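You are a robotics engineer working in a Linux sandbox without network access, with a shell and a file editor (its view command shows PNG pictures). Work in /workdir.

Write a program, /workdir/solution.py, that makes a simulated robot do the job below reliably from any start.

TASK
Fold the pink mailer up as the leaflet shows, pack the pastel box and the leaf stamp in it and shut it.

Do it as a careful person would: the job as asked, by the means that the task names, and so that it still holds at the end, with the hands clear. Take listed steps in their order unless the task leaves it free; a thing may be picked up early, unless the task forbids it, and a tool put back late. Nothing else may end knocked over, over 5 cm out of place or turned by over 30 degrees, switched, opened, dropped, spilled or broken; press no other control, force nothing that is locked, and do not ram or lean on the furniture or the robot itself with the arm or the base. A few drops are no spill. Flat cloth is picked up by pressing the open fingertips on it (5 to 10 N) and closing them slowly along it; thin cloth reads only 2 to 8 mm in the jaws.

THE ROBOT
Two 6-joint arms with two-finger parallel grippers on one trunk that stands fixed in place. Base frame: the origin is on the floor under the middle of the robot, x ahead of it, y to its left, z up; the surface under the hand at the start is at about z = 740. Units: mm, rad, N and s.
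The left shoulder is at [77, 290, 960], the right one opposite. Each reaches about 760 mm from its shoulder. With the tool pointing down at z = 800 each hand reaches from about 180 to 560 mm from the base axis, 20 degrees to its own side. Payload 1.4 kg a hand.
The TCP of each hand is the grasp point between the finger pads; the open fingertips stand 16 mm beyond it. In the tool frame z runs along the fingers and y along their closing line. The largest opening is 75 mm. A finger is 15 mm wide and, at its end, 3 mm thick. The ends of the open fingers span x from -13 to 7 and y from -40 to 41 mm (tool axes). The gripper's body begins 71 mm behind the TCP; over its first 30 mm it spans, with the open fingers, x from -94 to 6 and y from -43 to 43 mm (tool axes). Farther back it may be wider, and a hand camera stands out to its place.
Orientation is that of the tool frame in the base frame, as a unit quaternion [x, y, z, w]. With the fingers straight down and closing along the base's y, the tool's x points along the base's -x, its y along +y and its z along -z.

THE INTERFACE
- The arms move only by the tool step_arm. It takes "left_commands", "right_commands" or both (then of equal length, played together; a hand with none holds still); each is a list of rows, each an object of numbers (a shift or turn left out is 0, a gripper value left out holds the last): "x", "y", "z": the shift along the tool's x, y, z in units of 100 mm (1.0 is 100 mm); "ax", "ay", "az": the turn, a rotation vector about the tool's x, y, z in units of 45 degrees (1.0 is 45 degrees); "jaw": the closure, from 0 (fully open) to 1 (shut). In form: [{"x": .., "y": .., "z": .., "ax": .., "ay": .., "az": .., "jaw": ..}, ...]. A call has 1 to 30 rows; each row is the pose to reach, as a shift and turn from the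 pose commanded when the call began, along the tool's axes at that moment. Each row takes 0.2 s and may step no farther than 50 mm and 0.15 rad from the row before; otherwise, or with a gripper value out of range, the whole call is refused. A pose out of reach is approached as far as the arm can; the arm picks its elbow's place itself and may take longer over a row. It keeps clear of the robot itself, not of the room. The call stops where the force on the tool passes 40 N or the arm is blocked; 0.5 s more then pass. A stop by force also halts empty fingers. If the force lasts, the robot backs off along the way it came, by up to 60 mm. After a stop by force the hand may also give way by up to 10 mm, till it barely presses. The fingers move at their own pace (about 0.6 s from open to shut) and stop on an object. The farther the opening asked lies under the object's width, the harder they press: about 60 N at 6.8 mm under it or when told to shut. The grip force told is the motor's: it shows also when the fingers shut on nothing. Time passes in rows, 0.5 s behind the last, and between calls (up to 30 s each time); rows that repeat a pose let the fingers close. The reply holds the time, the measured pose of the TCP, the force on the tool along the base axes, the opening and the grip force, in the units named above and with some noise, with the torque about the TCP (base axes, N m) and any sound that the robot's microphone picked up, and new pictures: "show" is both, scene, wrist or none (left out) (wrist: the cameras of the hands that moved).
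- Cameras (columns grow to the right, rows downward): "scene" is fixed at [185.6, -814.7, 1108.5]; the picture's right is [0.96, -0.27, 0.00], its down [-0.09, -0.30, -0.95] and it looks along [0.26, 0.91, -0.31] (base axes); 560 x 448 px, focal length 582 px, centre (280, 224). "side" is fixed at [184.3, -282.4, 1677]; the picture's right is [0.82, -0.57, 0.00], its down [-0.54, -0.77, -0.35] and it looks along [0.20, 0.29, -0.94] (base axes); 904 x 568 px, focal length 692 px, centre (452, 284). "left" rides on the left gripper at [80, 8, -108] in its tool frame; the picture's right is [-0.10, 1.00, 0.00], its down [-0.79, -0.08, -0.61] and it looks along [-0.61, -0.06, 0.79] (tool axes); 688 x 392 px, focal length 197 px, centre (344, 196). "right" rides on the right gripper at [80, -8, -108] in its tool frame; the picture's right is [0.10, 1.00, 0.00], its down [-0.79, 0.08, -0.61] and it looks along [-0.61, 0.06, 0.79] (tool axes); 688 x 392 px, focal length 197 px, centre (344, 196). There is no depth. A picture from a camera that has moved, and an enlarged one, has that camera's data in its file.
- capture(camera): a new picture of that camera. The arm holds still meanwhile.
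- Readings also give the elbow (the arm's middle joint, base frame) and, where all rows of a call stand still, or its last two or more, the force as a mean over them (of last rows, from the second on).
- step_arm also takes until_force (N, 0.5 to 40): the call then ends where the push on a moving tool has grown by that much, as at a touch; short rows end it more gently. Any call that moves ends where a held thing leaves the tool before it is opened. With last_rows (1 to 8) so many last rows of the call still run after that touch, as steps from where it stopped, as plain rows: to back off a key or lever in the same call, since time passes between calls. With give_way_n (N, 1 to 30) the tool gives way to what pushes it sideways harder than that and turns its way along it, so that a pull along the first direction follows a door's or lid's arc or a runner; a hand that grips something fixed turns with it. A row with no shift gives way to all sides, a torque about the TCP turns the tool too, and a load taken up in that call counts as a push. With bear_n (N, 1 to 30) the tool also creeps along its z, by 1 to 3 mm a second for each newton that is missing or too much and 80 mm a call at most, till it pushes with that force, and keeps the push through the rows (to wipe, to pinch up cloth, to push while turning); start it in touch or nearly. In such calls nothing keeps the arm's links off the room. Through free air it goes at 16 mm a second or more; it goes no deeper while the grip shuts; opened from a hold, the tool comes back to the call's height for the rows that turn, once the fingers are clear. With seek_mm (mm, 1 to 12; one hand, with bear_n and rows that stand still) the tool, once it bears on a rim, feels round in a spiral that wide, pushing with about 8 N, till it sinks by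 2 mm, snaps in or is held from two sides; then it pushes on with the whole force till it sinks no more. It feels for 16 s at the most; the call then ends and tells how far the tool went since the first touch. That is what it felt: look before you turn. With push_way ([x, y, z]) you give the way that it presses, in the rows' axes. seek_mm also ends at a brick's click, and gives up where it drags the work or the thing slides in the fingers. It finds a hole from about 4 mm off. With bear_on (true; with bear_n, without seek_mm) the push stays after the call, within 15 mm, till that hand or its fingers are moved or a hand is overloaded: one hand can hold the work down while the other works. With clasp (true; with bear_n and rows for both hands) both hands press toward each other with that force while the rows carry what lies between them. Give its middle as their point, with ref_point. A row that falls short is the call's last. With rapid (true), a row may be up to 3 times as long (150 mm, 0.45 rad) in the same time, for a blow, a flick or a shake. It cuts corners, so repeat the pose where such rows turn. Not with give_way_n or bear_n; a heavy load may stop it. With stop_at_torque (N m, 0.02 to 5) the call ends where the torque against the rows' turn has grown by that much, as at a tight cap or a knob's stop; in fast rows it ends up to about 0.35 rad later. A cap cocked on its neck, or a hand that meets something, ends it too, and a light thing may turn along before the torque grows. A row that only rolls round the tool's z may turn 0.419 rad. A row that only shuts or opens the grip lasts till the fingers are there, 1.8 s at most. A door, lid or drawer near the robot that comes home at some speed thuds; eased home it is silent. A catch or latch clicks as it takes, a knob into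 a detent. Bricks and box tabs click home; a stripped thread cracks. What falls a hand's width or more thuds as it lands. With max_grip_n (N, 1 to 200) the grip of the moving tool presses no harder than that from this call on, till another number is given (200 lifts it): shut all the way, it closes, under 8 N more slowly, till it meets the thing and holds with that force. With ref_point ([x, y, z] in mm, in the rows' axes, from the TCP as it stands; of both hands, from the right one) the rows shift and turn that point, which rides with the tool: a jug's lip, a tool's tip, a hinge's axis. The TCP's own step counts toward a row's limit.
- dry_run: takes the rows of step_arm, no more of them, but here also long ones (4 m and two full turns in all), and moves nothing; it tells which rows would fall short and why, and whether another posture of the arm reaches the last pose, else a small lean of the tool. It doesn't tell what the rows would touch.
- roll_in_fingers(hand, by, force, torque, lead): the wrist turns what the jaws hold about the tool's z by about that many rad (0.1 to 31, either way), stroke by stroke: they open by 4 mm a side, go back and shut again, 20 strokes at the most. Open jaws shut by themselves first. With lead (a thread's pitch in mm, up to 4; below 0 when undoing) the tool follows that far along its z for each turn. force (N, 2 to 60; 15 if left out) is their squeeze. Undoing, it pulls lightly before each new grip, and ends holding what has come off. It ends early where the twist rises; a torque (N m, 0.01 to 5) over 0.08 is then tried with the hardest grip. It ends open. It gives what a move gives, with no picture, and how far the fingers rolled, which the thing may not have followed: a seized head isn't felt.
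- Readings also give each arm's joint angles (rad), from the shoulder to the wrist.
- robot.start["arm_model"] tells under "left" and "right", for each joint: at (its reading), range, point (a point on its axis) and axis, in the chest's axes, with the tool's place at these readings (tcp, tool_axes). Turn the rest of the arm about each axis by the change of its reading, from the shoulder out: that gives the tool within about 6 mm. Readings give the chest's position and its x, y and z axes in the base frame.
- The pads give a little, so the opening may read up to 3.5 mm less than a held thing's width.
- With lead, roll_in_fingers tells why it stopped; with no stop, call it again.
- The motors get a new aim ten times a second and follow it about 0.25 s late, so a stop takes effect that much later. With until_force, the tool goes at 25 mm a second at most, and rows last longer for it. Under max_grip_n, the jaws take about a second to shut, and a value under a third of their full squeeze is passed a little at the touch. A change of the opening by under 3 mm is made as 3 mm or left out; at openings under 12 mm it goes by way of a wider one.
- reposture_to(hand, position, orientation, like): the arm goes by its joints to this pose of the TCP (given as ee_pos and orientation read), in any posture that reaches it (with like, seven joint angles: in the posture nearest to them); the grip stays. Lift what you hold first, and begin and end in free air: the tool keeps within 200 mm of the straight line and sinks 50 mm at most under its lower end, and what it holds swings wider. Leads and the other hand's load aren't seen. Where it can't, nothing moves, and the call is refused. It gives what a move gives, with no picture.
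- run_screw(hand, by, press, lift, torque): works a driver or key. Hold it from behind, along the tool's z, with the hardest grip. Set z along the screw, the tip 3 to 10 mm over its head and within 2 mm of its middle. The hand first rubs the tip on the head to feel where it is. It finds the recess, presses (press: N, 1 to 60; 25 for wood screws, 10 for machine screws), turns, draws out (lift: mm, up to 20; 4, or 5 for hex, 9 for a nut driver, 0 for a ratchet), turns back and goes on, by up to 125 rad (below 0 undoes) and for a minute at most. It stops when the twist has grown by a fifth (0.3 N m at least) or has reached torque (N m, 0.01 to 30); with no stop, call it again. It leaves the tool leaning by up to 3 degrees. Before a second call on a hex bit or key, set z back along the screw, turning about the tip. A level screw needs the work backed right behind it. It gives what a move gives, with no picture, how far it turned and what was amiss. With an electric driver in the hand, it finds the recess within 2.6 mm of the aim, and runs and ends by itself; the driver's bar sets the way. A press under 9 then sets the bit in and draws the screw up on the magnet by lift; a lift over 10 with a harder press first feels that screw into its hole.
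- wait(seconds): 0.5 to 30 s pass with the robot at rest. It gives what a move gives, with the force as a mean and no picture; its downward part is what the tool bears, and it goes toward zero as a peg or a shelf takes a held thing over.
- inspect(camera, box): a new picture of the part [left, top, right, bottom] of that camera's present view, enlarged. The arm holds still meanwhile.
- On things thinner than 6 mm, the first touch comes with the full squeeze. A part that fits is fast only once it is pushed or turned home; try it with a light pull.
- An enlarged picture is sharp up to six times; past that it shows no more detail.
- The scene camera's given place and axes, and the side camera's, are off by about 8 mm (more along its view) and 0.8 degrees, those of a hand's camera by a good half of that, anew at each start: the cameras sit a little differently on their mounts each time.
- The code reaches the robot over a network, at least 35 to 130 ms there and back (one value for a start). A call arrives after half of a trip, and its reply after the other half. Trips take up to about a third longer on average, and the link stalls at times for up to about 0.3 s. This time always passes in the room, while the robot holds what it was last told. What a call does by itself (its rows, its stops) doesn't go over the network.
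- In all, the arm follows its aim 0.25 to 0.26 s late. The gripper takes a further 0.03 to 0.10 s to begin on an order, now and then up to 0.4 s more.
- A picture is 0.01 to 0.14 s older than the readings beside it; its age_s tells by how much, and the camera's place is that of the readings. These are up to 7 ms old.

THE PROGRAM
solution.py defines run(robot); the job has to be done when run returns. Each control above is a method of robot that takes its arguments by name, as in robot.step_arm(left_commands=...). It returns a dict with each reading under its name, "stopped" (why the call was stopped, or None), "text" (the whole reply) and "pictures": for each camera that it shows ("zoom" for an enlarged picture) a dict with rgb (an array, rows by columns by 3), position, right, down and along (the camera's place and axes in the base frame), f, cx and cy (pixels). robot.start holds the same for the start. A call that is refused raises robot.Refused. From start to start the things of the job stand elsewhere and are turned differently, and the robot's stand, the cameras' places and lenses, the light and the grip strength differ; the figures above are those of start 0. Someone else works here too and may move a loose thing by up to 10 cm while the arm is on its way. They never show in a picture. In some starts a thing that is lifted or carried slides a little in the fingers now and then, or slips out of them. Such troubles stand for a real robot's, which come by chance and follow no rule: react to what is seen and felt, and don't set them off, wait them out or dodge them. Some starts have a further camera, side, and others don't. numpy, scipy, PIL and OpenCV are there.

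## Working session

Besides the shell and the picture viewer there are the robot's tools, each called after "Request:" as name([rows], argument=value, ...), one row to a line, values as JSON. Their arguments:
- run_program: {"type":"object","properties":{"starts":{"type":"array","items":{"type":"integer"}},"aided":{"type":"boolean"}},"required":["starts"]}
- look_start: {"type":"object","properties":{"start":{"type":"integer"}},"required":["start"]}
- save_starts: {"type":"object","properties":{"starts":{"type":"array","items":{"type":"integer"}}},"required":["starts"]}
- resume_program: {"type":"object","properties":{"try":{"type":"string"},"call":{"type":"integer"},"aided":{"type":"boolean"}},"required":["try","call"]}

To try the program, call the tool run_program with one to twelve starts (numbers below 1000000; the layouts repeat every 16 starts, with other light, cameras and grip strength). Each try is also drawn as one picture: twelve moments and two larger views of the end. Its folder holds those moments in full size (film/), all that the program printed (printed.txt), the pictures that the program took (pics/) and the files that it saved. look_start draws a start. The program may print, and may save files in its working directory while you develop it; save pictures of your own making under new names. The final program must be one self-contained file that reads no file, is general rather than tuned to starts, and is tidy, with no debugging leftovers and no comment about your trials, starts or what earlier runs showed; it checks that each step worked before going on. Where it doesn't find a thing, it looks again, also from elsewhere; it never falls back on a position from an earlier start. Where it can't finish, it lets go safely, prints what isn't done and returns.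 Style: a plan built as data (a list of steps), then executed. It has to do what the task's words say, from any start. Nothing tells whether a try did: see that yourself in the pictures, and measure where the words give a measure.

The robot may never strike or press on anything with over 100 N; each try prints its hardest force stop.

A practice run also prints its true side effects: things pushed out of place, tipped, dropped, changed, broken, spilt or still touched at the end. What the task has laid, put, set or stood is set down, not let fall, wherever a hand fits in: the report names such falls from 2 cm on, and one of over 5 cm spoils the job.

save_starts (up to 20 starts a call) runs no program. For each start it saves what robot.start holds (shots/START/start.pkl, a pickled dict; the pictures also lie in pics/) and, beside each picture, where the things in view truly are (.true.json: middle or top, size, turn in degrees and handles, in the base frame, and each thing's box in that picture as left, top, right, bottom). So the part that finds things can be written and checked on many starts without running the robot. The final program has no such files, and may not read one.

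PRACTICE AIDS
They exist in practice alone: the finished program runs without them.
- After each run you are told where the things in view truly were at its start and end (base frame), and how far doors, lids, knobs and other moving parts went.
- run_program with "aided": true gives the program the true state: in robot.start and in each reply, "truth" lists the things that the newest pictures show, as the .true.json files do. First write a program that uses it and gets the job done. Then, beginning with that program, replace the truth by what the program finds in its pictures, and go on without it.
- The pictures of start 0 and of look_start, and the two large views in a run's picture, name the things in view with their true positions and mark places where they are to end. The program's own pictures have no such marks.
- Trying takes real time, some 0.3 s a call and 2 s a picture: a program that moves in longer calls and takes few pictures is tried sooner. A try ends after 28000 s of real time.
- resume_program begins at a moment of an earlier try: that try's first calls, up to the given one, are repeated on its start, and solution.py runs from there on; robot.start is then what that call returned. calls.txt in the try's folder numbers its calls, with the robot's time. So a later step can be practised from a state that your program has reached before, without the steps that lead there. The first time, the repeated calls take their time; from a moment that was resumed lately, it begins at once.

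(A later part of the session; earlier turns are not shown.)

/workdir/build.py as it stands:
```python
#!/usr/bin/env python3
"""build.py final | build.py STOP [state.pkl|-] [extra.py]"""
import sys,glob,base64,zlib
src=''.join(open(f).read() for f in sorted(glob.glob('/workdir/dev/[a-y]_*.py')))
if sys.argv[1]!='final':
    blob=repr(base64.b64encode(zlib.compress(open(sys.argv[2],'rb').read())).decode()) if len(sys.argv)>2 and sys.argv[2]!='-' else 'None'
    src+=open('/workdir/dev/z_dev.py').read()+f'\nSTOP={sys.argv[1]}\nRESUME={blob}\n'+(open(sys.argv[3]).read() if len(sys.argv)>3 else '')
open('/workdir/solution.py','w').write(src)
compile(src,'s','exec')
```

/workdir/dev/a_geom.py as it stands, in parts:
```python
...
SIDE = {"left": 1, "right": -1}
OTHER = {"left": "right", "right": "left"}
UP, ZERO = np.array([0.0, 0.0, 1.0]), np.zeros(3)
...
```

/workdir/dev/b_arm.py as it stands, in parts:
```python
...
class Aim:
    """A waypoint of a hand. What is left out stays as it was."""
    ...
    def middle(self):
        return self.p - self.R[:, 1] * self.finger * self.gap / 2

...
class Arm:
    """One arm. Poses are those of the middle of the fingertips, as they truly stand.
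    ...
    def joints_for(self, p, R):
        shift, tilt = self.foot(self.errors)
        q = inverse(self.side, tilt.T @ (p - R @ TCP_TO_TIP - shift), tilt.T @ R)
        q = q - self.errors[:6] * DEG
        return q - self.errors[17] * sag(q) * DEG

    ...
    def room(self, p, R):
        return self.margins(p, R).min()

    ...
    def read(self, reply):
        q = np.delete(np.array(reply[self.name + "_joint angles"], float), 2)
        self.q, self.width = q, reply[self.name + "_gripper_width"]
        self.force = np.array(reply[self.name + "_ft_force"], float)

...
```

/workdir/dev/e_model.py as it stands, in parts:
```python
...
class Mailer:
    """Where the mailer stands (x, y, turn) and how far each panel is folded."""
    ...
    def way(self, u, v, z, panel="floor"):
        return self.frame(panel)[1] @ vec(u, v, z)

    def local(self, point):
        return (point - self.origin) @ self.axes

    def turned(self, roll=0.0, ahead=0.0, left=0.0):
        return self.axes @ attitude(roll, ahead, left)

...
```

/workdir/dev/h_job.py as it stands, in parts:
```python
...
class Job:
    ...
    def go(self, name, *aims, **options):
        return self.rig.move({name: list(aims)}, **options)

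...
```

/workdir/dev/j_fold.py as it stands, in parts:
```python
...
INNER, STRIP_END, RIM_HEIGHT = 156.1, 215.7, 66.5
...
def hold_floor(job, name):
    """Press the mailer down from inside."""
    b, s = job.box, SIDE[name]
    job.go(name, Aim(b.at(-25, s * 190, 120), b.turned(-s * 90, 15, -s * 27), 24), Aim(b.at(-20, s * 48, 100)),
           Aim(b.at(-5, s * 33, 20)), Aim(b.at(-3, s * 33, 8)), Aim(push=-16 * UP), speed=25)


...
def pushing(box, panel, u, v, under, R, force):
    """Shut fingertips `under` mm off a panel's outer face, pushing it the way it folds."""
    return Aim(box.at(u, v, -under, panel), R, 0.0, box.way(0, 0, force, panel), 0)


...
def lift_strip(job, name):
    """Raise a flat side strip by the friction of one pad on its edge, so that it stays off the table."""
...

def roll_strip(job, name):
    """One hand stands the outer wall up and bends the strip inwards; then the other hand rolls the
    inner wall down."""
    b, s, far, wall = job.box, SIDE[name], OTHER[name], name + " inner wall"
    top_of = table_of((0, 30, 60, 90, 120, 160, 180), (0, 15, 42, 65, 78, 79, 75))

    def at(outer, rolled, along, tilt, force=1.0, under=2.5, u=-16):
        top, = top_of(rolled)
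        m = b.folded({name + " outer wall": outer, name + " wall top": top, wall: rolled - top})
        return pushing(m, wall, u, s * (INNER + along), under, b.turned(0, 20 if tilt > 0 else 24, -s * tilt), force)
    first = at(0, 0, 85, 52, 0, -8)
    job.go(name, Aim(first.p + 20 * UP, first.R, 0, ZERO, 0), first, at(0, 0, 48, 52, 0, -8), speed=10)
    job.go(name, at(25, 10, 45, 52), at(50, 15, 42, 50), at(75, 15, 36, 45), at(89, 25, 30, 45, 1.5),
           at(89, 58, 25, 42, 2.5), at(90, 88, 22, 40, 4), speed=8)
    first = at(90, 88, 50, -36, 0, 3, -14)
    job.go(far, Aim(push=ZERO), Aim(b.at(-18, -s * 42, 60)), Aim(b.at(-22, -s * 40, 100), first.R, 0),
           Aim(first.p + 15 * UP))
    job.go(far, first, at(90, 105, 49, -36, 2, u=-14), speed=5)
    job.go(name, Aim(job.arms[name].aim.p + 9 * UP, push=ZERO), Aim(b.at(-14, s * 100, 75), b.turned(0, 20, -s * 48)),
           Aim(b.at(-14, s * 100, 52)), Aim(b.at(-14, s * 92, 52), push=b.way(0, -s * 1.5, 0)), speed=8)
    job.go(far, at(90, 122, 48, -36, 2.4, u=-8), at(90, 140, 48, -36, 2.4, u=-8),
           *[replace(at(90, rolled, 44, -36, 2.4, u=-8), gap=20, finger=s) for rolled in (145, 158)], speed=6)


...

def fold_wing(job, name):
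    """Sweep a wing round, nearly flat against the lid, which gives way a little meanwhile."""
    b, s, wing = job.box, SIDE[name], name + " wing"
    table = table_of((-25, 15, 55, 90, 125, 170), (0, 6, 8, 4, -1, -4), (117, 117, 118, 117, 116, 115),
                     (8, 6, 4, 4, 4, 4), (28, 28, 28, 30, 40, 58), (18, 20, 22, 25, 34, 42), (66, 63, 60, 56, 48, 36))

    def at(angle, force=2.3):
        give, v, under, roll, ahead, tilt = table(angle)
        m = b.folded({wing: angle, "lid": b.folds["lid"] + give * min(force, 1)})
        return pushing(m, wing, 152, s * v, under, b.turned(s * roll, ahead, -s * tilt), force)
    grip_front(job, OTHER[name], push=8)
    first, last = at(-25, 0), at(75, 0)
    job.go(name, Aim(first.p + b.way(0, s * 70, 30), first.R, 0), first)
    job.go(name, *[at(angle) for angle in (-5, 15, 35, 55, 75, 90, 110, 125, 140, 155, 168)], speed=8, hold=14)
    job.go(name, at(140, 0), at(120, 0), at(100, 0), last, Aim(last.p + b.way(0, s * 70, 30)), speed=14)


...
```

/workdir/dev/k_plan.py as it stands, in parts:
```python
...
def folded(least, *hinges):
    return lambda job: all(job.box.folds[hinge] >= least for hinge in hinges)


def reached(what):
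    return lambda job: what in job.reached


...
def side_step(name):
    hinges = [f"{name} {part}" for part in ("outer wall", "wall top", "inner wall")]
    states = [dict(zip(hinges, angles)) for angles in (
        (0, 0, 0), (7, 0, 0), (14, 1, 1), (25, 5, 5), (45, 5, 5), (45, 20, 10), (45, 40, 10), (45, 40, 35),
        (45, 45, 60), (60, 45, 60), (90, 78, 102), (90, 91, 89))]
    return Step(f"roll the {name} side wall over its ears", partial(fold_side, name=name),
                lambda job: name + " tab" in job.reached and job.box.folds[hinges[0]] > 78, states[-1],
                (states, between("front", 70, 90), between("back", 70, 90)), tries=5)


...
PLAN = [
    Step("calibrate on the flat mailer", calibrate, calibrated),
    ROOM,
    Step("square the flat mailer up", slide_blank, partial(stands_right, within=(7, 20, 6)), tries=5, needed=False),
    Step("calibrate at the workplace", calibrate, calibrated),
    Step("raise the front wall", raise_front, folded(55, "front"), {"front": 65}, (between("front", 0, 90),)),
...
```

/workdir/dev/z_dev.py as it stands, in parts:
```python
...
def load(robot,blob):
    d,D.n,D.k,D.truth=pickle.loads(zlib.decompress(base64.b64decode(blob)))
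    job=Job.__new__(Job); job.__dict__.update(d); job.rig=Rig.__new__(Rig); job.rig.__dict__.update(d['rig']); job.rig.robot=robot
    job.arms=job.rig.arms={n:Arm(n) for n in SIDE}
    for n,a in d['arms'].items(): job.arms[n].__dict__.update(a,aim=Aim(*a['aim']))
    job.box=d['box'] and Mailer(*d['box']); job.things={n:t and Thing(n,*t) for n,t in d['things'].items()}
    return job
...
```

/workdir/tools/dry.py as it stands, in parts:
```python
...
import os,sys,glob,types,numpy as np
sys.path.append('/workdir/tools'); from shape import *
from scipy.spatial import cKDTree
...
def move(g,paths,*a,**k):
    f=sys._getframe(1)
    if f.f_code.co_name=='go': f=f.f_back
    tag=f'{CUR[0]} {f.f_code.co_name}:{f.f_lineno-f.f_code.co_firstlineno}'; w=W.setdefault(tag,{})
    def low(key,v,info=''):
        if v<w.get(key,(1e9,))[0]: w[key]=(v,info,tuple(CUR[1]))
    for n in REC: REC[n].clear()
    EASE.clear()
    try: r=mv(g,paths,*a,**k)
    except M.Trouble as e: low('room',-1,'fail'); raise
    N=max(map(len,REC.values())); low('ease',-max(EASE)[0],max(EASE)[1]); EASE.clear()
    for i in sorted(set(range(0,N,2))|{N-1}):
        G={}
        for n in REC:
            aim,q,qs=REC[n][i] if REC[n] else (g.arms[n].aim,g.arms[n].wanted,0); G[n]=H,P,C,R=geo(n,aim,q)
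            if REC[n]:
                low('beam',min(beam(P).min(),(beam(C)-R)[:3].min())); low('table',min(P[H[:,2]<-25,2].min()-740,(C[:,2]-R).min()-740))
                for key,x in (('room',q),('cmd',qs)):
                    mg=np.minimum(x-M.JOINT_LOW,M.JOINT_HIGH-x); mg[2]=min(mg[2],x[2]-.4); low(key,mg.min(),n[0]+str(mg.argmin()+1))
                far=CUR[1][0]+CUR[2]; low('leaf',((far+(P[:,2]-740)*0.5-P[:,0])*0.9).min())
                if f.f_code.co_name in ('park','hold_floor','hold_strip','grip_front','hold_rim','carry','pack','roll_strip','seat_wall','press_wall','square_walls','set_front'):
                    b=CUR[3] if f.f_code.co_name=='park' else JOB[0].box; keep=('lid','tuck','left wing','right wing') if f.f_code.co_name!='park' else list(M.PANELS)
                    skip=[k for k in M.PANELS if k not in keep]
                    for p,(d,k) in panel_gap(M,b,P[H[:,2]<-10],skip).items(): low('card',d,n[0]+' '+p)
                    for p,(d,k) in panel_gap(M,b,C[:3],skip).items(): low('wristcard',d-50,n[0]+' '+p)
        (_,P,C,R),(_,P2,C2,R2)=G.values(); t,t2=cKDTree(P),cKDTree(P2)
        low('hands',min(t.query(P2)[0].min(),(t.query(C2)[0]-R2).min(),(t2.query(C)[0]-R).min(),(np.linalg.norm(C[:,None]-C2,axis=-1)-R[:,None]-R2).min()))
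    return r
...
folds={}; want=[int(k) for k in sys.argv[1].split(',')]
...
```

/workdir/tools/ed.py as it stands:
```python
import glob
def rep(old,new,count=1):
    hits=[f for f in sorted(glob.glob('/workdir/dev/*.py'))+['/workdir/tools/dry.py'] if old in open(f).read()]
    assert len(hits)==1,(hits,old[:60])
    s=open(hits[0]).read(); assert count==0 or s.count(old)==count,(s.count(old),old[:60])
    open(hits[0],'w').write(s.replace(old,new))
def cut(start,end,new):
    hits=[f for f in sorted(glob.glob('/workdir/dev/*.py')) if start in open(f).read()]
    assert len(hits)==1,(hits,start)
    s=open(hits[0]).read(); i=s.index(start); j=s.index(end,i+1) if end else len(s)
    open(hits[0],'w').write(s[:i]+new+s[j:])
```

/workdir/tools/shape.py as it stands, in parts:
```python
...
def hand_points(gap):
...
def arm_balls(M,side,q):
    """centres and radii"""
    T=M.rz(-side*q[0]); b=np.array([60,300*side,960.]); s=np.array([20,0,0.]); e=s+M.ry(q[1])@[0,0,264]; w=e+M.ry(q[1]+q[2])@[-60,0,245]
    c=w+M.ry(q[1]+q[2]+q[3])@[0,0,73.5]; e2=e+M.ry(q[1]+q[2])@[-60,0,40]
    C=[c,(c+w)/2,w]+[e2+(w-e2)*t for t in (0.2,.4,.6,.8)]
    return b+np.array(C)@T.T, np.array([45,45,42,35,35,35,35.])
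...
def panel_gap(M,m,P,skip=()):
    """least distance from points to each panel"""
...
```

```bash
cd /workdir; cat > /tmp/e.py <<'E'
import sys; sys.path.append('/workdir/tools')
from ed import *
cut("""def roll_strip(job, name):""","""def fold_wing""",'''def rolling(box, name, outer, rolled, along, tilt, force=1.0, under=2.5, u=-16):
    """Fingertips on a side strip whose inner wall is rolled by that angle from its outer wall."""
    s, wall = SIDE[name], name + " inner wall"
    top = np.interp(rolled, (0, 30, 60, 90, 120, 160, 180), (0, 15, 42, 65, 78, 79, 75))
    m = box.folded({name + " outer wall": outer, name + " wall top": top, wall: rolled - top})
    return pushing(m, wall, u, s * (INNER + along), under, box.turned(0, 20 if tilt > 0 else 24, -s * tilt), force)


def bend_strip(job, name):
    """Reach under a raised side strip, stand its outer wall up and bend its inner wall level."""
    at, outer = partial(rolling, job.box, name), job.box.folds[name + " outer wall"]
    first = at(0, 0, 85, 52, 0, -8)
    path = [(25, 10, 45, 52), (50, 15, 42, 50), (75, 15, 36, 45), (89, 25, 30, 45, 1.5), (89, 58, 25, 42, 2.5),
            (90, 88, 22, 40, 4)]
    job.go(name, Aim(first.p + 20 * UP, first.R, 0, ZERO, 0), first, at(0, 0, 48, 52, 0, -8), speed=10)
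    job.go(name, *[at(*point) for point in path], speed=8)
    return 105


def clasp_strip(job, name):
    """Stand a bent strip that has sprung back up again, with one finger outside it and one on top."""
    b, s, wall = job.box, SIDE[name], name + " outer wall"
    R = b.turned(0, 22, -s * 39)

    def outside(angle, force, under=1):
        m = b.folded({wall: angle})
        return Aim(m.at(-16, s * 116, -under, wall), R, 75, m.way(0, 0, force, wall), s)
    first = outside(b.folds[wall], 0, 9)
    job.go(name, replace(first, p=first.p - 60 * R[:, 2]), first, speed=15)
    job.go(name, *[outside(angle, 4) for angle in np.linspace(b.folds[wall], 90, 4)], speed=4)
    job.go(name, Aim(gap=55), Aim(gap=45), Aim(gap=36, push=b.way(0, -s, -4)), speed=3, hold=2)
    return 132


def roll_wall(job, name, rolled):
    """The far hand takes the inner wall over and rolls it down, against the near hand outside."""
    b, s, far = job.box, SIDE[name], OTHER[name]

    def at(angle, along=48, force=2.4, u=-8):
        return rolling(b, name, 90, angle, along, -36, force, u=u)
    first = at(rolled - 17, 50, 0, -14)
    job.go(far, Aim(push=ZERO), Aim(job.arms[far].aim.p + b.way(-15, -s * 9, 55)),
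           Aim(b.at(-22, -s * 40, 100), first.R, 0), Aim(first.p + 15 * UP))
    job.go(far, first, at(rolled, 49, 2, -14), speed=5)
    job.go(name, Aim(push=ZERO, finger=0), Aim(b.at(-14, s * 64, 76)), Aim(b.at(-14, s * 100, 78), b.turned(0, 20, -s * 48), 0),
           Aim(b.at(-14, s * 100, 50)), Aim(b.at(-14, s * 92, 45), push=b.way(0, -s * 1.5, 0)), speed=8)
    job.go(far, at(max(rolled, 122)), at(140), *[replace(at(angle, 44), gap=20, finger=s) for angle in (145, 156)], speed=6)
    job.rig.move({name: Aim(b.at(-14, s * 92, 30), push=b.way(0, -s * 3, 0)),
                  far: Aim(b.at(-6, s * 54, 8), push=b.way(0, s * 3.5, 0), finger=-s)}, speed=3)


def seat_wall(job, name):
    """The far hand stands one finger on the floor and opens, which pushes the inner wall home,
    while the near hand presses the wall's top till the tab clicks into its slot."""
    b, s, far = job.box, SIDE[name], OTHER[name]
    top, foot, clicks = b.at(-32, s * 77, RIM_HEIGHT), b.at(-6, s * 55, 5.5), job.rig.clicks
    job.go(far, Aim(foot, push=b.way(0, s * 3, -6)), Aim(push=-20 * UP), speed=4, hold=1)
    job.go(name, Aim(b.at(-16, s * 101, 36), push=ZERO), Aim(b.at(-24, s * 100, 75)),
           Aim(top + 7 * UP, b.turned(0, 11, -s * 58)), speed=10)
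    for gap, beside in ((41, 0), (48, 3), (55, -2)):
        job.go(far, *[Aim(foot, gap=g) for g in np.arange(gap, job.arms[far].aim.gap + 3, -4)[::-1]], speed=3, hold=2)
        job.go(name, Aim(top + b.way(0, s * beside, 0), push=-4 * UP), Aim(push=-26 * UP), speed=3, hold=2)
        if job.rig.clicks == clicks:
            job.go(far, Aim(gap=job.arms[far].width - 7), speed=3, hold=5, max_grip_n=3)
        job.go(name, Aim(push=ZERO), Aim(top + 8 * UP), speed=10)
        if job.rig.clicks > clicks:
            break
        job.go(far, Aim(gap=gap), speed=3, max_grip_n=200)
    job.go(far, Aim(foot, gap=12), Aim(push=ZERO), Aim(gap=0, finger=0), Aim(b.at(-14, 0, 50)),
           Aim(b.at(-18, -s * 40, 100)), speed=15, max_grip_n=200)


def fold_side(job, name):
    clicks, rolled = job.rig.clicks, 105
    outer, top, inner = (job.box.folds[f"{name} {part}"] for part in ("outer wall", "wall top", "inner wall"))
    try:
        if outer < 78:
            hold_floor(job, OTHER[name])
            if outer < 11:
                lift_strip(job, name)
            rolled = bend_strip(job, name) if top + inner < 55 else clasp_strip(job, name)
        roll_wall(job, name, rolled)
        seat_wall(job, name)
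    finally:
        if job.rig.clicks > clicks:
            job.reached.add(name + " tab")


''')
rep("""    at, outer = partial(rolling, job.box, name), job.box.folds[name + " outer wall"]
""","""    at = partial(rolling, job.box, name)
""")
rep("(45, 45, 60), (60, 45, 60), (90, 78, 102), (90, 91, 89))","(45, 50, 60), (55, 55, 57), (90, 77, 94), (90, 78, 102), (90, 91, 89))")
rep("'hold_rim','carry','pack','roll_strip','seat_wall','press_wall'","'hold_rim','carry','pack','bend_strip','clasp_strip','roll_wall','seat_wall'")
E
python3 /tmp/e.py; python3 tools/dry.py 14,15 | cut -c1-200; ls runs/068_start0/st*;  cat > /tmp/x.py <<'E'
BOTH={'roll_wall','seat_wall','clasp_strip'}
for st in PLAN[14:16]: st.tries=2
E
python3 - <<'E'
import pickle
d,n,k,t=pickle.load(open('/workdir/runs/068_start0/st_398_k15.pkl','rb')); print(d.keys(), d['rig'])
E
```

```text
14 roll_wall:12 card=-1 r lid(368,-15,-5)
14 roll_wall:13 card=-1 r lid(368,15,5)
14 seat_wall:5 card=-1 r lid(368,15,5)
14 seat_wall:9 card=-1 r lid(368,15,-5); hands=1 (368,15,-5)
14 seat_wall:10 hands=1 (368,15,-5)
14 seat_wall:12 card=-1 r lid(368,15,-5); hands=1 (368,15,-5)
14 seat_wall:13 hands=2 (368,15,-5)
14 seat_wall:16 card=-1 r lid(368,15,-5); hands=1 (368,15,-5)
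14 seat_wall:17 card=-1 r lid(368,15,5); hands=8 (368,15,5)
15 roll_wall:12 card=-1 l lid(368,15,5)
15 roll_wall:13 card=-1 l lid(368,-15,-5)
15 seat_wall:5 card=-1 l lid(368,15,-5)
15 seat_wall:9 card=-1 l lid(368,15,5); hands=1 (368,15,5)
15 seat_wall:10 hands=1 (368,15,5)
15 seat_wall:12 card=-1 l lid(368,-15,5); hands=1 (368,15,5)
15 seat_wall:13 hands=2 (368,15,5)
15 seat_wall:16 card=-1 l lid(368,15,5); hands=1 (368,15,5)
15 seat_wall:17 card=-1 l lid(368,15,-5); hands=8 (368,-15,-5)
runs/068_start0/st_307_k12.pkl
runs/068_start0/st_320_k13.pkl
runs/068_start0/st_346_k14.pkl
runs/068_start0/st_372_k15.pkl
runs/068_start0/st_398_k15.pkl
dict_keys(['rig', 'arms', 'casts', 'calibrations', 'scene', 'box', 'table', 'things', 'reached', 'way_back']) {'clicks': 1}
```

```bash
cd /workdir; ./build.py 21 runs/065_start0/st_307_k12.pkl /tmp/x.py
```

```text
(no output)
```

Request:
resume_program(try="065_start0", call=307, aided=true)

```text
start 0: the program ran to its end; ended at 882 s after 88 calls; force stops 0; side effects: swap box left inner is still touched; swap box front is still touched; picture: runs/069_start0/film.png
truly, at the start (base frame, mm): pink mailer middle [389.0, -2.0, 741.0], turned -70.0 degrees; pastel box middle [403.0, 214.0, 749.0], turned 124.0 degrees; pink mailer inside top [392.0, 0.0, 743.0], turned -70.0 degrees; leaf stamp middle [378.0, -318.0, 749.0], turned -18.0 degrees; pink mailer right front ear middle [350.0, -130.0, 741.0], turned to -0.0 degrees (shut 90.0, open 0.0); pink mailer right wall top middle [441.0, -145.0, 741.0], turned to -0.0 degrees (shut 90.0, open 0.0); pink mailer right outer wall middle [430.0, -113.0, 741.0], turned to -0.0 degrees (shut 90.0, open 0.0); pink mailer right inner wall middle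 [453.0, -176.0, 741.0], turned to -0.0 degrees (shut 90.0, open 0.0); pink mailer left wall top middle [336.0, 142.0, 741.0], turned to 0.0 degrees (shut 90.0, open 0.0); pink mailer left outer wall middle [348.0, 110.0, 741.0], turned to -0.0 degrees (shut 90.0, open 0.0); pink mailer left inner wall middle [325.0, 173.0, 741.0], turned to 0.0 degrees (shut 90.0, open 0.0); pink mailer left front ear middle [276.0, 72.0, 741.0], turned to -0.0 degrees (shut 90.0, open 0.0); pink mailer front wall middle [312.0, -30.0, 741.0], turned to 0.0 degrees (shut 90.0, open 0.0); pink mailer right back ear middle [501.0, -75.0, 741.0], turned to 0.0 degrees (shut 90.0, open 0.0); pink mailer left back ear middle [427.0, 127.0, 741.0], turned to 0.0 degrees (shut 90.0, open 0.0); pink mailer back wall middle [466.0, 27.0, 741.0], turned to -0.0 degrees (shut 90.0, open 0.0)
truly, at the end (base frame, mm): pink mailer middle [386.0, -266.0, 843.0], turned -74.0 degrees; pastel box middle [518.0, 267.0, 749.0], turned 90.0 degrees; pink mailer inside top [390.0, -265.0, 843.0], turned -74.0 degrees; leaf stamp middle [376.0, -355.0, 749.0], turned 1.0 degrees; pink mailer left front ear middle [344.0, -187.0, 876.0], turned to 89.4 degrees (shut 90.0, open 0.0); pink mailer left inner wall middle [373.0, -184.0, 868.0], turned to 84.6 degrees (shut 90.0, open 0.0); pink mailer left outer wall middle [371.0, -177.0, 867.0], turned to 89.6 degrees (shut 90.0, open 0.0); pink mailer left wall top middle [380.0, -176.0, 896.0], turned to 94.7 degrees (shut 90.0, open 0.0); pink mailer left back ear middle [398.0, -173.0, 857.0], turned to 89.4 degrees (shut 90.0, open 0.0); pink mailer front wall middle [347.0, -275.0, 888.0], turned to 88.4 degrees (shut 90.0, open 0.0); pink mailer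 back wall middle [443.0, -249.0, 855.0], turned to 88.7 degrees (shut 90.0, open 0.0); pink mailer left lid wing middle [440.0, -142.0, 926.0], turned to 0.7 degrees (shut 90.0, open 0.0); pink mailer lid middle [468.0, -238.0, 931.0], turned to 0.4 degrees (shut 90.0, open 0.0); pink mailer right front ear middle [391.0, -352.0, 885.0], turned to 87.3 degrees (shut 90.0, open 0.0); pink mailer right back ear middle [446.0, -338.0, 866.0], turned to 85.5 degrees (shut 90.0, open 0.0); pink mailer tuck flap middle [491.0, -227.0, 1003.0], turned to -0.0 degrees (shut 90.0, open 0.0)
truly, parts that move: pink mailer right front ear turns from 90 (shut) to 0 (open) degrees: -0 at the start, -0 to 87.6 on the way, 87.3 at the end; pink mailer right wall top turns from 90 (shut) to 0 (open) degrees: -0 at the start, -0 to 1.7 on the way, 1.2 at the end; pink mailer right outer wall turns from 90 (shut) to 0 (open) degrees: -0 at the start, -0.2 to 0.9 on the way, -0.1 at the end; pink mailer right inner wall turns from 90 (shut) to 0 (open) degrees: -0 at the start, -0 to -0 on the way, 0 at the end; pink mailer left wall top turns from 90 (shut) to 0 (open) degrees: 0 at the start, 0 to 94.8 on the way, 94.7 at the end; pink mailer left outer wall turns from 90 (shut) to 0 (open) degrees: -0 at the start, -0 to 90.5 on the way, 89.6 at the end; pink mailer left inner wall turns from 90 (shut) to 0 (open) degrees: 0 at the start, 0 to 111.7 on the way, 84.6 at the end; pink mailer left front ear turns from 90 (shut) to 0 (open) degrees: -0 at the start, -0 to 91.2 on the way, 89.4 at the end
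```

```bash
cd /workdir; ./lg . | awk '/STEP 14/,0' | grep -v 'lift_strip\|let_go\|bend_strip' | head -130
```

```text
[346]111s STEP 14 roll the left side wall over its ears
[348] hold_floor 3 F=82 | R -8,-36,5 m -5,-3,-3 f 1,1,-17 w22.4
[357] roll_wall 7 lt=84 li=10 | L -20,62,66 m -4,2,-5 f 0,0,-3 | R -15,31,84 m -1,-2,-2 f 0,0,0
[358] roll_wall 9 lt=90 li=16 | L -18,65,63 m -2,4,-7 f -1,0,-1 | R -16,33,54 m -2,-1,-2 f 0,1,-1
[359] roll_wall 10 lt=92 | L -18,92,44 m -4,0,-1 f 0,-1,0 | R -16,33,53 m -2,-1,-3 f 0,0,0
[360] roll_wall 12 M389,8,-5,0 lt=95 li=66 F=85 | L -18,91,44 m -4,-1,-1 f 0,-1,0 | R -12,62,25 m -4,2,0 f 1,2,-1 w19.9
[361] roll_wall 13 M401,15,1,0 | L -16,95,28 m -2,3,-2 f 0,-4,0 | R -3,53,14 m 3,-1,6 f 2,7,-5 w19.9
[362] seat_wall 5 li=68 | L -16,96,27 m -2,4,-3 f 0,-4,0 | R -6,45,1 m 0,-10,-5 f 1,3,-22 w19.2
[363] seat_wall 6 | L -33,77,74 m -1,0,1 f 0,0,0 | R -6,45,0 m 0,-10,-6 f 1,3,-21 w19.2
[364] seat_wall 9 M401,17,1,0 lt=71 li=104 | L -33,77,74 m -1,0,1 f 0,0,0 | R -4,45,1 m 3,-11,-5 f 1,5,-24 w38.8
[365] seat_wall 10 | L -37,80,57 m -5,3,-10 f 1,0,-23 | R -4,45,1 m 3,-11,-5 f 1,4,-23 w38.8
[366] seat_wall 12 | L -37,80,57 m -5,3,-9 f 1,0,-23 | R -6,46,1 m 0,-9,-5 f 0,2,-21 w31.1
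[367] seat_wall 13 li=97 | L -33,76,76 m -1,-1,1 f 0,0,0 | R -7,45,0 m -1,-10,-6 f 0,2,-21 w31.1
[368] seat_wall 16 li=105 | L -33,76,76 m -1,-1,2 f 0,0,0 | R -4,45,1 m 3,-10,-5 f 1,4,-23 w39.9
[369] seat_wall 9 lt=68 li=112 | L -33,76,77 m -1,-1,2 f 0,0,0 | R -4,45,1 m 3,-11,-6 f 1,3,-22 w44.8
[370] seat_wall 10 lt=76 li=104 | L -34,82,59 m -2,2,-7 f 0,1,-23 | R -4,45,1 m 3,-11,-6 f 0,3,-20 w44.4
[371] TEXT heard: click
[371] seat_wall 12 lt=86 li=93 | L -34,81,58 m -2,1,-8 f 0,2,-23 | R -5,44,0 m 1,-9,-5 f -1,1,-17 w41.6
[372] seat_wall 13 | L -31,76,75 m 1,-1,1 f 0,0,0 | R -5,44,0 m 1,-8,-5 f -1,1,-17 w41.6
[373] seat_wall 17 M385,-104,7,4 lt=95 li=84 F=88 B=89 | L -31,76,75 m 1,-1,1 f 0,0,0 | R -19,-40,98 m -1,0,-2 f 0,0,1
[375] park 12 M384,-266,15,20 | R -11,-200,128 m -2,1,-2 f 0,0,0
[378] LOOK failed 25
[381] LOOK failed 120
[383] park 12 M356,-307,15,19 | R -38,-244,200 m -2,0,0 f 0,0,1
[386] LOOK failed 120
[388] park 12 M405,-235,16,19 | R 6,-169,258 m -2,1,-2 f 0,0,0
[391] LOOK failed 160
[391] END FAILED 14 the mailer is not to be made out
[395] park 12 M386,-266,16,19 | R -11,-202,129 m -2,0,-1 f 0,0,-1
[395] FINAL M386,-266,16,19 P518,267,749,90,0 L376,-355,749,1,0 rfe=87 rt=1 ro=-0 ri=0 lt=95 lo=90 li=85 lfe=89 F=88 rbe=86 lbe=89 B=89 lw=1 L=0 rw=0 T=-0
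```

```bash
cd /workdir; cat tools/shape.py; cat > /tmp/t.py <<'E'
import sys,glob,types,numpy as np,itertools
sys.path.append('/workdir/tools'); from shape import *
from scipy.spatial import cKDTree
src=''.join(open(f).read() for f in sorted(glob.glob('/workdir/dev/[a-y]_*.py')))
M=types.ModuleType('sol'); sys.modules['sol']=M; exec(src,M.__dict__)
f={'front':89,'back':89}|{f'{h} {w} ear':88 for h in M.SIDE for w in('front','back')}|{f'{h} {w}':90 for h in M.SIDE for w in('outer wall','wall top','inner wall')}
b=M.Mailer((380,0,0),f); s=1; arm=M.Arm('right'); na=M.Arm('left')
near=M.Aim(b.at(-32,77,64),b.turned(0,11,-58),0.,M.ZERO,0); NP=near.middle()+hand_points(0)@near.R.T; tree=cKDTree(NP)
NC,NR=arm_balls(M,1,na.joints_for(near.p,near.R))
skip=['floor','left inner wall','left outer wall','left wall top','left front ear','left back ear','tuck']
res=[]
for roll,ahead,tilt in itertools.product((-45,-35,-25,-15,0,15,25),(10,15,20,25,30,35),(28,36,42)):
    R=b.turned(roll,ahead,tilt); best=None
    for u in range(-22,14,4):
        gaps={}
        for gap in (20,40):
            up=b.at(u,77,0); p=up-R[:,1]*40; p[2]=745.5
            a=M.Aim(p,R,gap,M.ZERO,-1); H=hand_points(gap); P=a.middle()+H@R.T
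            for k,(d,_) in panel_gap(M,b,P[H[:,2]<-10],skip).items(): gaps[k]=min(gaps.get(k,99),d)
        c=min(gaps.values())
        if best is None or c>best[0]:
            q=arm.joints_for(a.middle(),R); C,RR=arm_balls(M,-1,q)
            hands=min(tree.query(P)[0].min(),(tree.query(C)[0]-RR).min(),(np.linalg.norm(C[:,None]-NC,axis=-1)-RR[:,None]-NR).min())
            best=(c,min(gaps,key=gaps.get),u,round(hands),round(arm.room(a.middle(),R),2),np.round(b.local(p)),np.round(R[:,1],2))
    res.append((round(best[0],1),roll,ahead,tilt,*best[1:]))
res.sort(key=lambda r:-r[0])
for r in res[:22]: print(*r)
print([r for r in res if r[1:4]==(0,25,36)])
E
python3 /tmp/t.py
```

```text
import numpy as np
Dd=[0,9,21,30,39,48,56,62,78]; XM=[-5,-13,-23,-32,-41,-54,-72,-94,-94]
def hand_points(gap):
    P=[]
    for d in list(range(0,30,3))+list(range(30,88,6)):
        xm=np.interp(d,Dd,XM); t=np.interp(d,[0,15,30,45,60,78],[2.5,5,9.5,16,21,24])
        for x in np.linspace(xm,6,max(3,int((6-xm)/7))):
            tt=t*np.interp(x,[-94,-10],[0.55,1])
            for s in (-1,1): P+=[(x,s*gap/2,-d),(x,s*(gap/2+tt),-d)]
    for d in (87,102):
        P+=[(x,y,-d) for x in np.linspace(-94,6,11) for y in np.linspace(-43,43,9)]
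    P+=[(x,y,-122) for x in (-92,-75) for y in (-30,0,30)]
    P+=[(-44+29*np.cos(a),29*np.sin(a),-d) for a in np.arange(12)*np.pi/6 for d in range(110,200,15)]
    P+=[(x,0,-138) for x in range(-10,80,8)]+[(86+x,y,-137+z) for x,z in ((14,0),(-14,0),(0,14),(0,-14)) for y in (-18,0,18)]
    return np.array(P,float)
def arm_balls(M,side,q):
    """centres and radii"""
    T=M.rz(-side*q[0]); b=np.array([60,300*side,960.]); s=np.array([20,0,0.]); e=s+M.ry(q[1])@[0,0,264]; w=e+M.ry(q[1]+q[2])@[-60,0,245]
    c=w+M.ry(q[1]+q[2]+q[3])@[0,0,73.5]; e2=e+M.ry(q[1]+q[2])@[-60,0,40]
    C=[c,(c+w)/2,w]+[e2+(w-e2)*t for t in (0.2,.4,.6,.8)]
    return b+np.array(C)@T.T, np.array([45,45,42,35,35,35,35.])
def beam(P):
    d=np.c_[np.maximum(P[:,0]-150,0),np.maximum(np.maximum(P[:,2]-895,840-P[:,2]),0)]
    return np.hypot(*d.T)
def panel_gap(M,m,P,skip=()):
    """least distance from points to each panel"""
    import cv2
    out={}
    for n,(par,h,o,poly) in M.PANELS.items():
        if n in skip: continue
        t,A=m.frame(n); Q=(P-t)@A; poly=np.array(poly); a=poly; b=np.roll(poly,-1,0); ab=b-a
        w=Q[:,None,:2]-a; tt=np.clip((w*ab).sum(-1)/((ab*ab).sum(-1)+1e-9),0,1); d=np.linalg.norm(w-tt[...,None]*ab,axis=-1).min(1)
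        ins=(((a[:,1]>Q[:,None,1])!=(b[:,1]>Q[:,None,1]))&(Q[:,None,0]<a[:,0]+ab[:,0]*(Q[:,None,1]-a[:,1])/(ab[:,1]+1e-12))).sum(1)%2==1
        d[ins]=0; D=np.hypot(d,np.abs(Q[:,2]-1.5))-1.5; k=D.argmin(); out[n]=(D[k],k)
    return out
1.8 0 30 28 front -10 5 0.26 [-5. 42.  6.] [-0.12  0.89  0.45]
1.7 0 25 28 lid -14 5 0.27 [-10.  42.   6.] [-0.1   0.88  0.45]
1.6 -15 35 36 front 6 11 0.3 [ 4. 47.  6.] [0.04 0.74 0.67]
1.4 0 35 28 lid 2 5 0.29 [ 8. 42.  6.] [-0.14  0.89  0.44]
1.0 -15 35 42 front 2 13 0.28 [ 1. 50.  6.] [0.01 0.67 0.74]
0.9 0 20 28 front -22 5 0.27 [-19.  42.   6.] [-0.08  0.88  0.46]
0.9 15 35 36 front -6 11 0.32 [ 9. 44.  6.] [-0.39  0.83  0.39]
0.8 15 35 28 lid -2 5 0.32 [12. 41.  6.] [-0.35  0.89  0.28]
0.7 15 35 42 lid -6 15 0.33 [11. 46.  6.] [-0.41  0.78  0.47]
0.5 15 30 36 front -14 10 0.3 [ 1. 44.  6.] [-0.38  0.83  0.42]
0.3 15 30 42 lid -14 14 0.32 [ 2. 46.  6.] [-0.4   0.77  0.5 ]
0.1 -15 35 28 front 2 5 0.27 [-1. 44.  6.] [0.08 0.82 0.57]
0.0 0 25 36 front -18 10 0.26 [-13.  45.   6.] [-0.13  0.81  0.57]
0.0 15 25 42 front -22 13 0.3 [-7. 47.  6.] [-0.38  0.76  0.53]
-0.1 -15 30 42 front -2 13 0.29 [-4. 50.  6.] [0.05 0.68 0.73]
-0.1 15 30 28 front -14 4 0.29 [-0. 42.  6.] [-0.34  0.89  0.31]
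-0.4 25 25 28 front -22 3 0.32 [-3. 43.  6.] [-0.48  0.85  0.24]
-0.5 -35 30 36 front 2 15 0.31 [-13.  54.   6.] [0.37 0.58 0.73]
-0.5 -25 35 42 front -14 10 0.2 [-20.  53.   6.] [0.16 0.59 0.79]
-0.5 -15 30 28 front -2 4 0.28 [-6. 44.  6.] [0.11 0.82 0.56]
-0.6 -45 30 28 front 10 19 0.37 [-11.  55.   6.] [0.53 0.54 0.66]
-0.6 -15 25 36 front -10 9 0.28 [-14.  47.   6.] [0.11 0.75 0.65]
[(np.float64(0.0), 0, 25, 36, 'front', -18, 10, np.float64(0.26), array([-13.,  45.,   6.]), array([-0.13,  0.81,  0.57]))]
```

```bash
cd /workdir; sed -i 's/itertools.product((-45,-35,-25,-15,0,15,25),(10,15,20,25,30,35),(28,36,42))/itertools.product((-10,-5,0,5,10),(26,29,32,35),(28,31,34))/; s/range(-22,14,4)/range(-18,8,2)/; s/for gap in (20,40)/for gap in (12,22,40)/' /tmp/t.py; python3 /tmp/t.py | head -24
```

```text
3.7 10 35 28 lid -4 5 0.29 [ 7. 41.  6.] [-0.28  0.9   0.34]
3.5 10 32 31 lid -10 7 0.28 [ 2. 42.  6.] [-0.29  0.87  0.39]
3.3 10 32 28 front -10 5 0.28 [ 1. 41.  6.] [-0.28  0.9   0.35]
2.9 10 35 31 front -6 8 0.29 [ 6. 42.  6.] [-0.3   0.88  0.38]
2.6 5 29 28 front -12 6 0.27 [-4. 41.  6.] [-0.19  0.89  0.41]
2.6 5 35 28 front -2 5 0.29 [ 7. 41.  6.] [-0.21  0.9   0.39]
2.6 10 29 28 front -14 5 0.28 [-3. 41.  6.] [-0.27  0.89  0.36]
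2.6 10 32 34 lid -10 9 0.29 [ 2. 43.  6.] [-0.3   0.85  0.44]
2.5 10 29 31 lid -14 7 0.28 [-3. 42.  6.] [-0.28  0.87  0.41]
2.4 5 26 28 lid -16 6 0.27 [-9. 41.  6.] [-0.18  0.89  0.41]
2.3 -10 35 34 front 2 8 0.28 [ 3. 45.  6.] [-0.02  0.79  0.61]
2.3 10 26 28 lid -18 5 0.27 [-8. 41.  6.] [-0.26  0.89  0.37]
2.3 10 29 34 front -16 9 0.28 [-4. 43.  6.] [-0.29  0.84  0.45]
2.1 5 32 28 lid -6 5 0.28 [ 2. 41.  6.] [-0.2   0.89  0.4 ]
2.1 5 35 31 lid -2 8 0.29 [ 7. 42.  6.] [-0.23  0.87  0.43]
2.0 -10 32 28 front 2 5 0.29 [ 1. 43.  6.] [0.02 0.85 0.53]
2.0 5 29 31 front -12 8 0.27 [-4. 42.  6.] [-0.21  0.87  0.45]
1.9 10 35 34 front -6 10 0.3 [ 6. 43.  6.] [-0.31  0.85  0.42]
1.8 -10 35 31 front 4 7 0.29 [ 4. 44.  6.] [-0.01  0.82  0.57]
1.7 -10 35 28 front 4 4 0.28 [ 4. 43.  6.] [0.   0.85 0.53]
1.7 -5 35 28 front 0 4 0.27 [ 3. 42.  6.] [-0.07  0.87  0.49]
1.7 0 26 28 front -14 5 0.27 [-10.  42.   6.] [-0.11  0.88  0.45]
[]
```

```bash
cd /workdir; cat > /tmp/e.py <<'E'
import sys; sys.path.append('/workdir/tools')
from ed import *
cut("""def rolling(box, name""","""def clasp_strip""",'''def rolling(box, name, outer, rolled, u, along, under, R, force):
    """Fingertips on a side strip whose inner wall is rolled by that angle from its outer wall."""
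    top = np.interp(rolled, (0, 30, 60, 90, 120, 160, 180), (0, 15, 42, 65, 78, 79, 75))
    m = box.folded({name + " outer wall": outer, name + " wall top": top, name + " inner wall": rolled - top})
    return pushing(m, name + " inner wall", u, SIDE[name] * (INNER + along), under, R, force)


def bend_strip(job, name):
    """Reach under a raised side strip, stand its outer wall up and bend its inner wall level."""
    def at(outer, rolled, along, tilt, force=1.0, under=2.5):
        return rolling(job.box, name, outer, rolled, -16, along, under, job.box.turned(0, 20, -SIDE[name] * tilt), force)
    first = at(0, 0, 85, 52, 0, -8)
    job.go(name, Aim(first.p + 20 * UP, first.R, 0, ZERO, 0), first, at(0, 0, 48, 52, 0, -8), speed=10)
    job.go(name, at(25, 10, 45, 52), at(50, 15, 42, 50), at(75, 15, 36, 45), at(89, 25, 30, 45, 1.5),
           at(89, 58, 25, 42, 2.5), at(90, 88, 22, 40, 4), speed=8)


''')
rep("""speed=3, hold=2)
    return 132
""","""speed=3, hold=2)
""")
cut("""def roll_wall(job, name, rolled):""","""def fold_wing""",'''def roll_wall(job, name, rolled):
    """The far hand takes the inner wall over and rolls it down, against the near hand outside."""
    b, s, far = job.box, SIDE[name], OTHER[name]

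    def at(angle, along=48, force=2.4, u=-6):
        return rolling(b, name, 90, angle, u, along, 2.5, b.turned(s * 8, 32, s * 30), force)
    first = at(rolled - 17, 50, 0, -10)
    job.go(far, Aim(push=ZERO), Aim(job.arms[far].aim.p + b.way(-15, -s * 9, 55)),
           Aim(b.at(-22, -s * 40, 100), first.R, 0), Aim(first.p + 15 * UP))
    job.go(far, first, at(rolled, 49, 2, -10), speed=5)
    job.go(name, Aim(push=ZERO, finger=0), Aim(b.at(-14, s * 64, 76)),
           Aim(b.at(-14, s * 100, 78), b.turned(0, 20, -s * 48), 0), Aim(b.at(-10, s * 100, 50)),
           Aim(b.at(-8, s * 92, 45), push=b.way(0, -s * 1.5, 0)), speed=8)
    job.go(far, at(max(rolled, 122)), at(140), *[replace(at(angle, 46), gap=22, finger=s) for angle in (145, 156)],
           speed=6)


def seat_wall(job, name):
    """The far hand stands one finger on the floor and opens, which pushes the inner wall home,
    while the near hand presses the wall's top till the tab clicks into its slot."""
    b, s, far = job.box, SIDE[name], OTHER[name]
    top, foot, clicks = b.at(-32, s * 77, RIM_HEIGHT), b.at(1, s * 43, 5.5), job.rig.clicks
    job.go(far, Aim(foot + 3 * UP, finger=-s), Aim(foot, push=b.way(0, s, -6)), Aim(push=-20 * UP), speed=4, hold=1)
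    job.go(name, Aim(b.at(-12, s * 101, 50), push=ZERO), Aim(b.at(-24, s * 100, 75)),
           Aim(top + 7 * UP, b.turned(0, 11, -s * 58)), speed=10)
    for gap, beside in ((50, 0), (57, 3), (64, -2)):
        job.go(name, Aim(push=ZERO), Aim(top + 8 * UP), speed=10)
        job.go(far, *[Aim(foot, gap=g) for g in np.arange(gap, job.arms[far].aim.gap, -4)[::-1]],
               speed=3, hold=2, max_grip_n=200)
        job.go(name, Aim(top + b.way(0, s * beside, 0), push=-4 * UP), Aim(push=-26 * UP), speed=3, hold=2)
        job.go(far, Aim(gap=job.arms[far].width - 7), speed=3, hold=5, max_grip_n=3)
        if job.rig.clicks > clicks:
            break
    job.go(far, Aim(foot, gap=12), Aim(push=ZERO), Aim(gap=0, finger=0), Aim(b.at(-22, s * 12, 50)),
           Aim(b.at(-25, -s * 40, 100)), speed=15, max_grip_n=200)


def fold_side(job, name):
    clicks = job.rig.clicks
    outer, top, inner = (job.box.folds[f"{name} {part}"] for part in ("outer wall", "wall top", "inner wall"))
    sprung = outer < 78 and top + inner > 55
    try:
        if outer < 78:
            hold_floor(job, OTHER[name])
            if outer < 11:
                lift_strip(job, name)
            (clasp_strip if sprung else bend_strip)(job, name)
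        roll_wall(job, name, 132 if sprung else 105)
        seat_wall(job, name)
    finally:
        if job.rig.clicks > clicks:
            job.reached.add(name + " tab")


''')
rep("""b.turned(-s * 90, 15, -s * 27), 24), Aim(b.at(-20, s * 48, 100)),
           Aim(b.at(-5, s * 33, 20)), Aim(b.at(-3, s * 33, 8))""","""b.turned(-s * 90, 14, -s * 27), 22), Aim(b.at(-16, s * 48, 100)),
           Aim(b.at(2, s * 33, 20)), Aim(b.at(5, s * 33, 8))""")
rep("keep=('lid','tuck','left wing','right wing')","keep=('lid','tuck','left wing','right wing')+(('front','back') if f.f_code.co_name in ('hold_floor','roll_wall','seat_wall') else ())")
E
python3 /tmp/e.py; python3 tools/dry.py 14 '(380,)' | cut -c1-200;  ./build.py 21 runs/065_start0/st_307_k12.pkl /tmp/x.py
```

```text
14 seat_wall:9 hands=1 (380,15,5)
14 seat_wall:10 hands=1 (380,15,-5)
14 seat_wall:12 hands=0 (380,15,5)
14 seat_wall:13 hands=1 (380,15,5)
14 seat_wall:16 hands=9 (380,15,5)
```

Request:
resume_program(try="065_start0", call=307, aided=true)

```text
start 0: the program ran to its end; ended at 1201 s after 214 calls; force stops 0; side effects: leaf stamp was let fall 4 cm into its place; picture: runs/070_start0/film.png
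truly, at the start (base frame, mm): pink mailer middle [389.0, -2.0, 741.0], turned -70.0 degrees; pastel box middle [403.0, 214.0, 749.0], turned 124.0 degrees; pink mailer inside top [392.0, 0.0, 743.0], turned -70.0 degrees; leaf stamp middle [378.0, -318.0, 749.0], turned -18.0 degrees; pink mailer right front ear middle [350.0, -130.0, 741.0], turned to -0.0 degrees (shut 90.0, open 0.0); pink mailer right wall top middle [441.0, -145.0, 741.0], turned to -0.0 degrees (shut 90.0, open 0.0); pink mailer right outer wall middle [430.0, -113.0, 741.0], turned to -0.0 degrees (shut 90.0, open 0.0); pink mailer right inner wall middle [453.0, -176.0, 741.0], turned to -0.0 degrees (shut 90.0, open 0.0); pink mailer left wall top middle [336.0, 142.0, 741.0], turned to 0.0 degrees (shut 90.0, open 0.0); pink mailer left outer wall middle [348.0, 110.0, 741.0], turned to -0.0 degrees (shut 90.0, open 0.0); pink mailer left inner wall middle [325.0, 173.0, 741.0], turned to 0.0 degrees (shut 90.0, open 0.0); pink mailer left front ear middle [276.0, 72.0, 741.0], turned to -0.0 degrees (shut 90.0, open 0.0); pink mailer front wall middle [312.0, -30.0, 741.0], turned to 0.0 degrees (shut 90.0, open 0.0); pink mailer right back ear middle [501.0, -75.0, 741.0], turned to 0.0 degrees (shut 90.0, open 0.0); pink mailer left back ear middle [427.0, 127.0, 741.0], turned to 0.0 degrees (shut 90.0, open 0.0); pink mailer back wall middle [466.0, 27.0, 741.0], turned to -0.0 degrees (shut 90.0, open 0.0)
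truly, at the end (base frame, mm): pink mailer middle [319.0, 54.0, 741.0], turned -93.0 degrees; pastel box middle [437.0, 8.0, 749.0], turned 86.0 degrees; pink mailer inside top [323.0, 54.0, 743.0], turned -93.0 degrees; leaf stamp middle [382.0, -106.0, 749.0], turned 92.0 degrees; pink mailer right wall top middle [314.0, -31.0, 802.0], turned to 93.4 degrees (shut 90.0, open 0.0); pink mailer left wall top middle [325.0, 139.0, 802.0], turned to 92.7 degrees (shut 90.0, open 0.0); pink mailer right outer wall middle [314.0, -34.0, 772.0], turned to 89.6 degrees (shut 90.0, open 0.0); pink mailer left outer wall middle [325.0, 143.0, 772.0], turned to 89.6 degrees (shut 90.0, open 0.0); pink mailer left front ear middle [295.0, 141.0, 771.0], turned to 89.4 degrees (shut 90.0, open 0.0); pink mailer right inner wall middle [314.0, -27.0, 772.0], turned to 85.9 degrees (shut 90.0, open 0.0); pink mailer right back ear middle [342.0, -32.0, 770.0], turned to 89.5 degrees (shut 90.0, open 0.0); pink mailer right lid wing middle [316.0, -20.0, 779.0], turned to 95.6 degrees (shut 90.0, open 0.0); pink mailer right front ear middle [285.0, -29.0, 771.0], turned to 89.4 degrees (shut 90.0, open 0.0); pink mailer left inner wall middle [324.0, 136.0, 773.0], turned to 86.6 degrees (shut 90.0, open 0.0); pink mailer left lid wing middle [325.0, 129.0, 779.0], turned to 95.2 degrees (shut 90.0, open 0.0); pink mailer left back ear middle [353.0, 138.0, 770.0], turned to 89.5 degrees (shut 90.0, open 0.0)
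truly, parts that move: pink mailer right front ear turns from 90 (shut) to 0 (open) degrees: -0 at the start, -0 to 89.8 on the way, 89.4 at the end; pink mailer right wall top turns from 90 (shut) to 0 (open) degrees: -0 at the start, -0 to 99.4 on the way, 93.4 at the end; pink mailer right outer wall turns from 90 (shut) to 0 (open) degrees: -0 at the start, -0.2 to 90.3 on the way, 89.6 at the end; pink mailer right inner wall turns from 90 (shut) to 0 (open) degrees: -0 at the start, -0.1 to 110.5 on the way, 85.9 at the end; pink mailer left wall top turns from 90 (shut) to 0 (open) degrees: 0 at the start, 0 to 99.1 on the way, 92.7 at the end; pink mailer left outer wall turns from 90 (shut) to 0 (open) degrees: -0 at the start, -0 to 90.4 on the way, 89.6 at the end; pink mailer left inner wall turns from 90 (shut) to 0 (open) degrees: 0 at the start, -0.1 to 101.4 on the way, 86.6 at the end; pink mailer left front ear turns from 90 (shut) to 0 (open) degrees: -0 at the start, -0 to 90 on the way, 89.4 at the end
```

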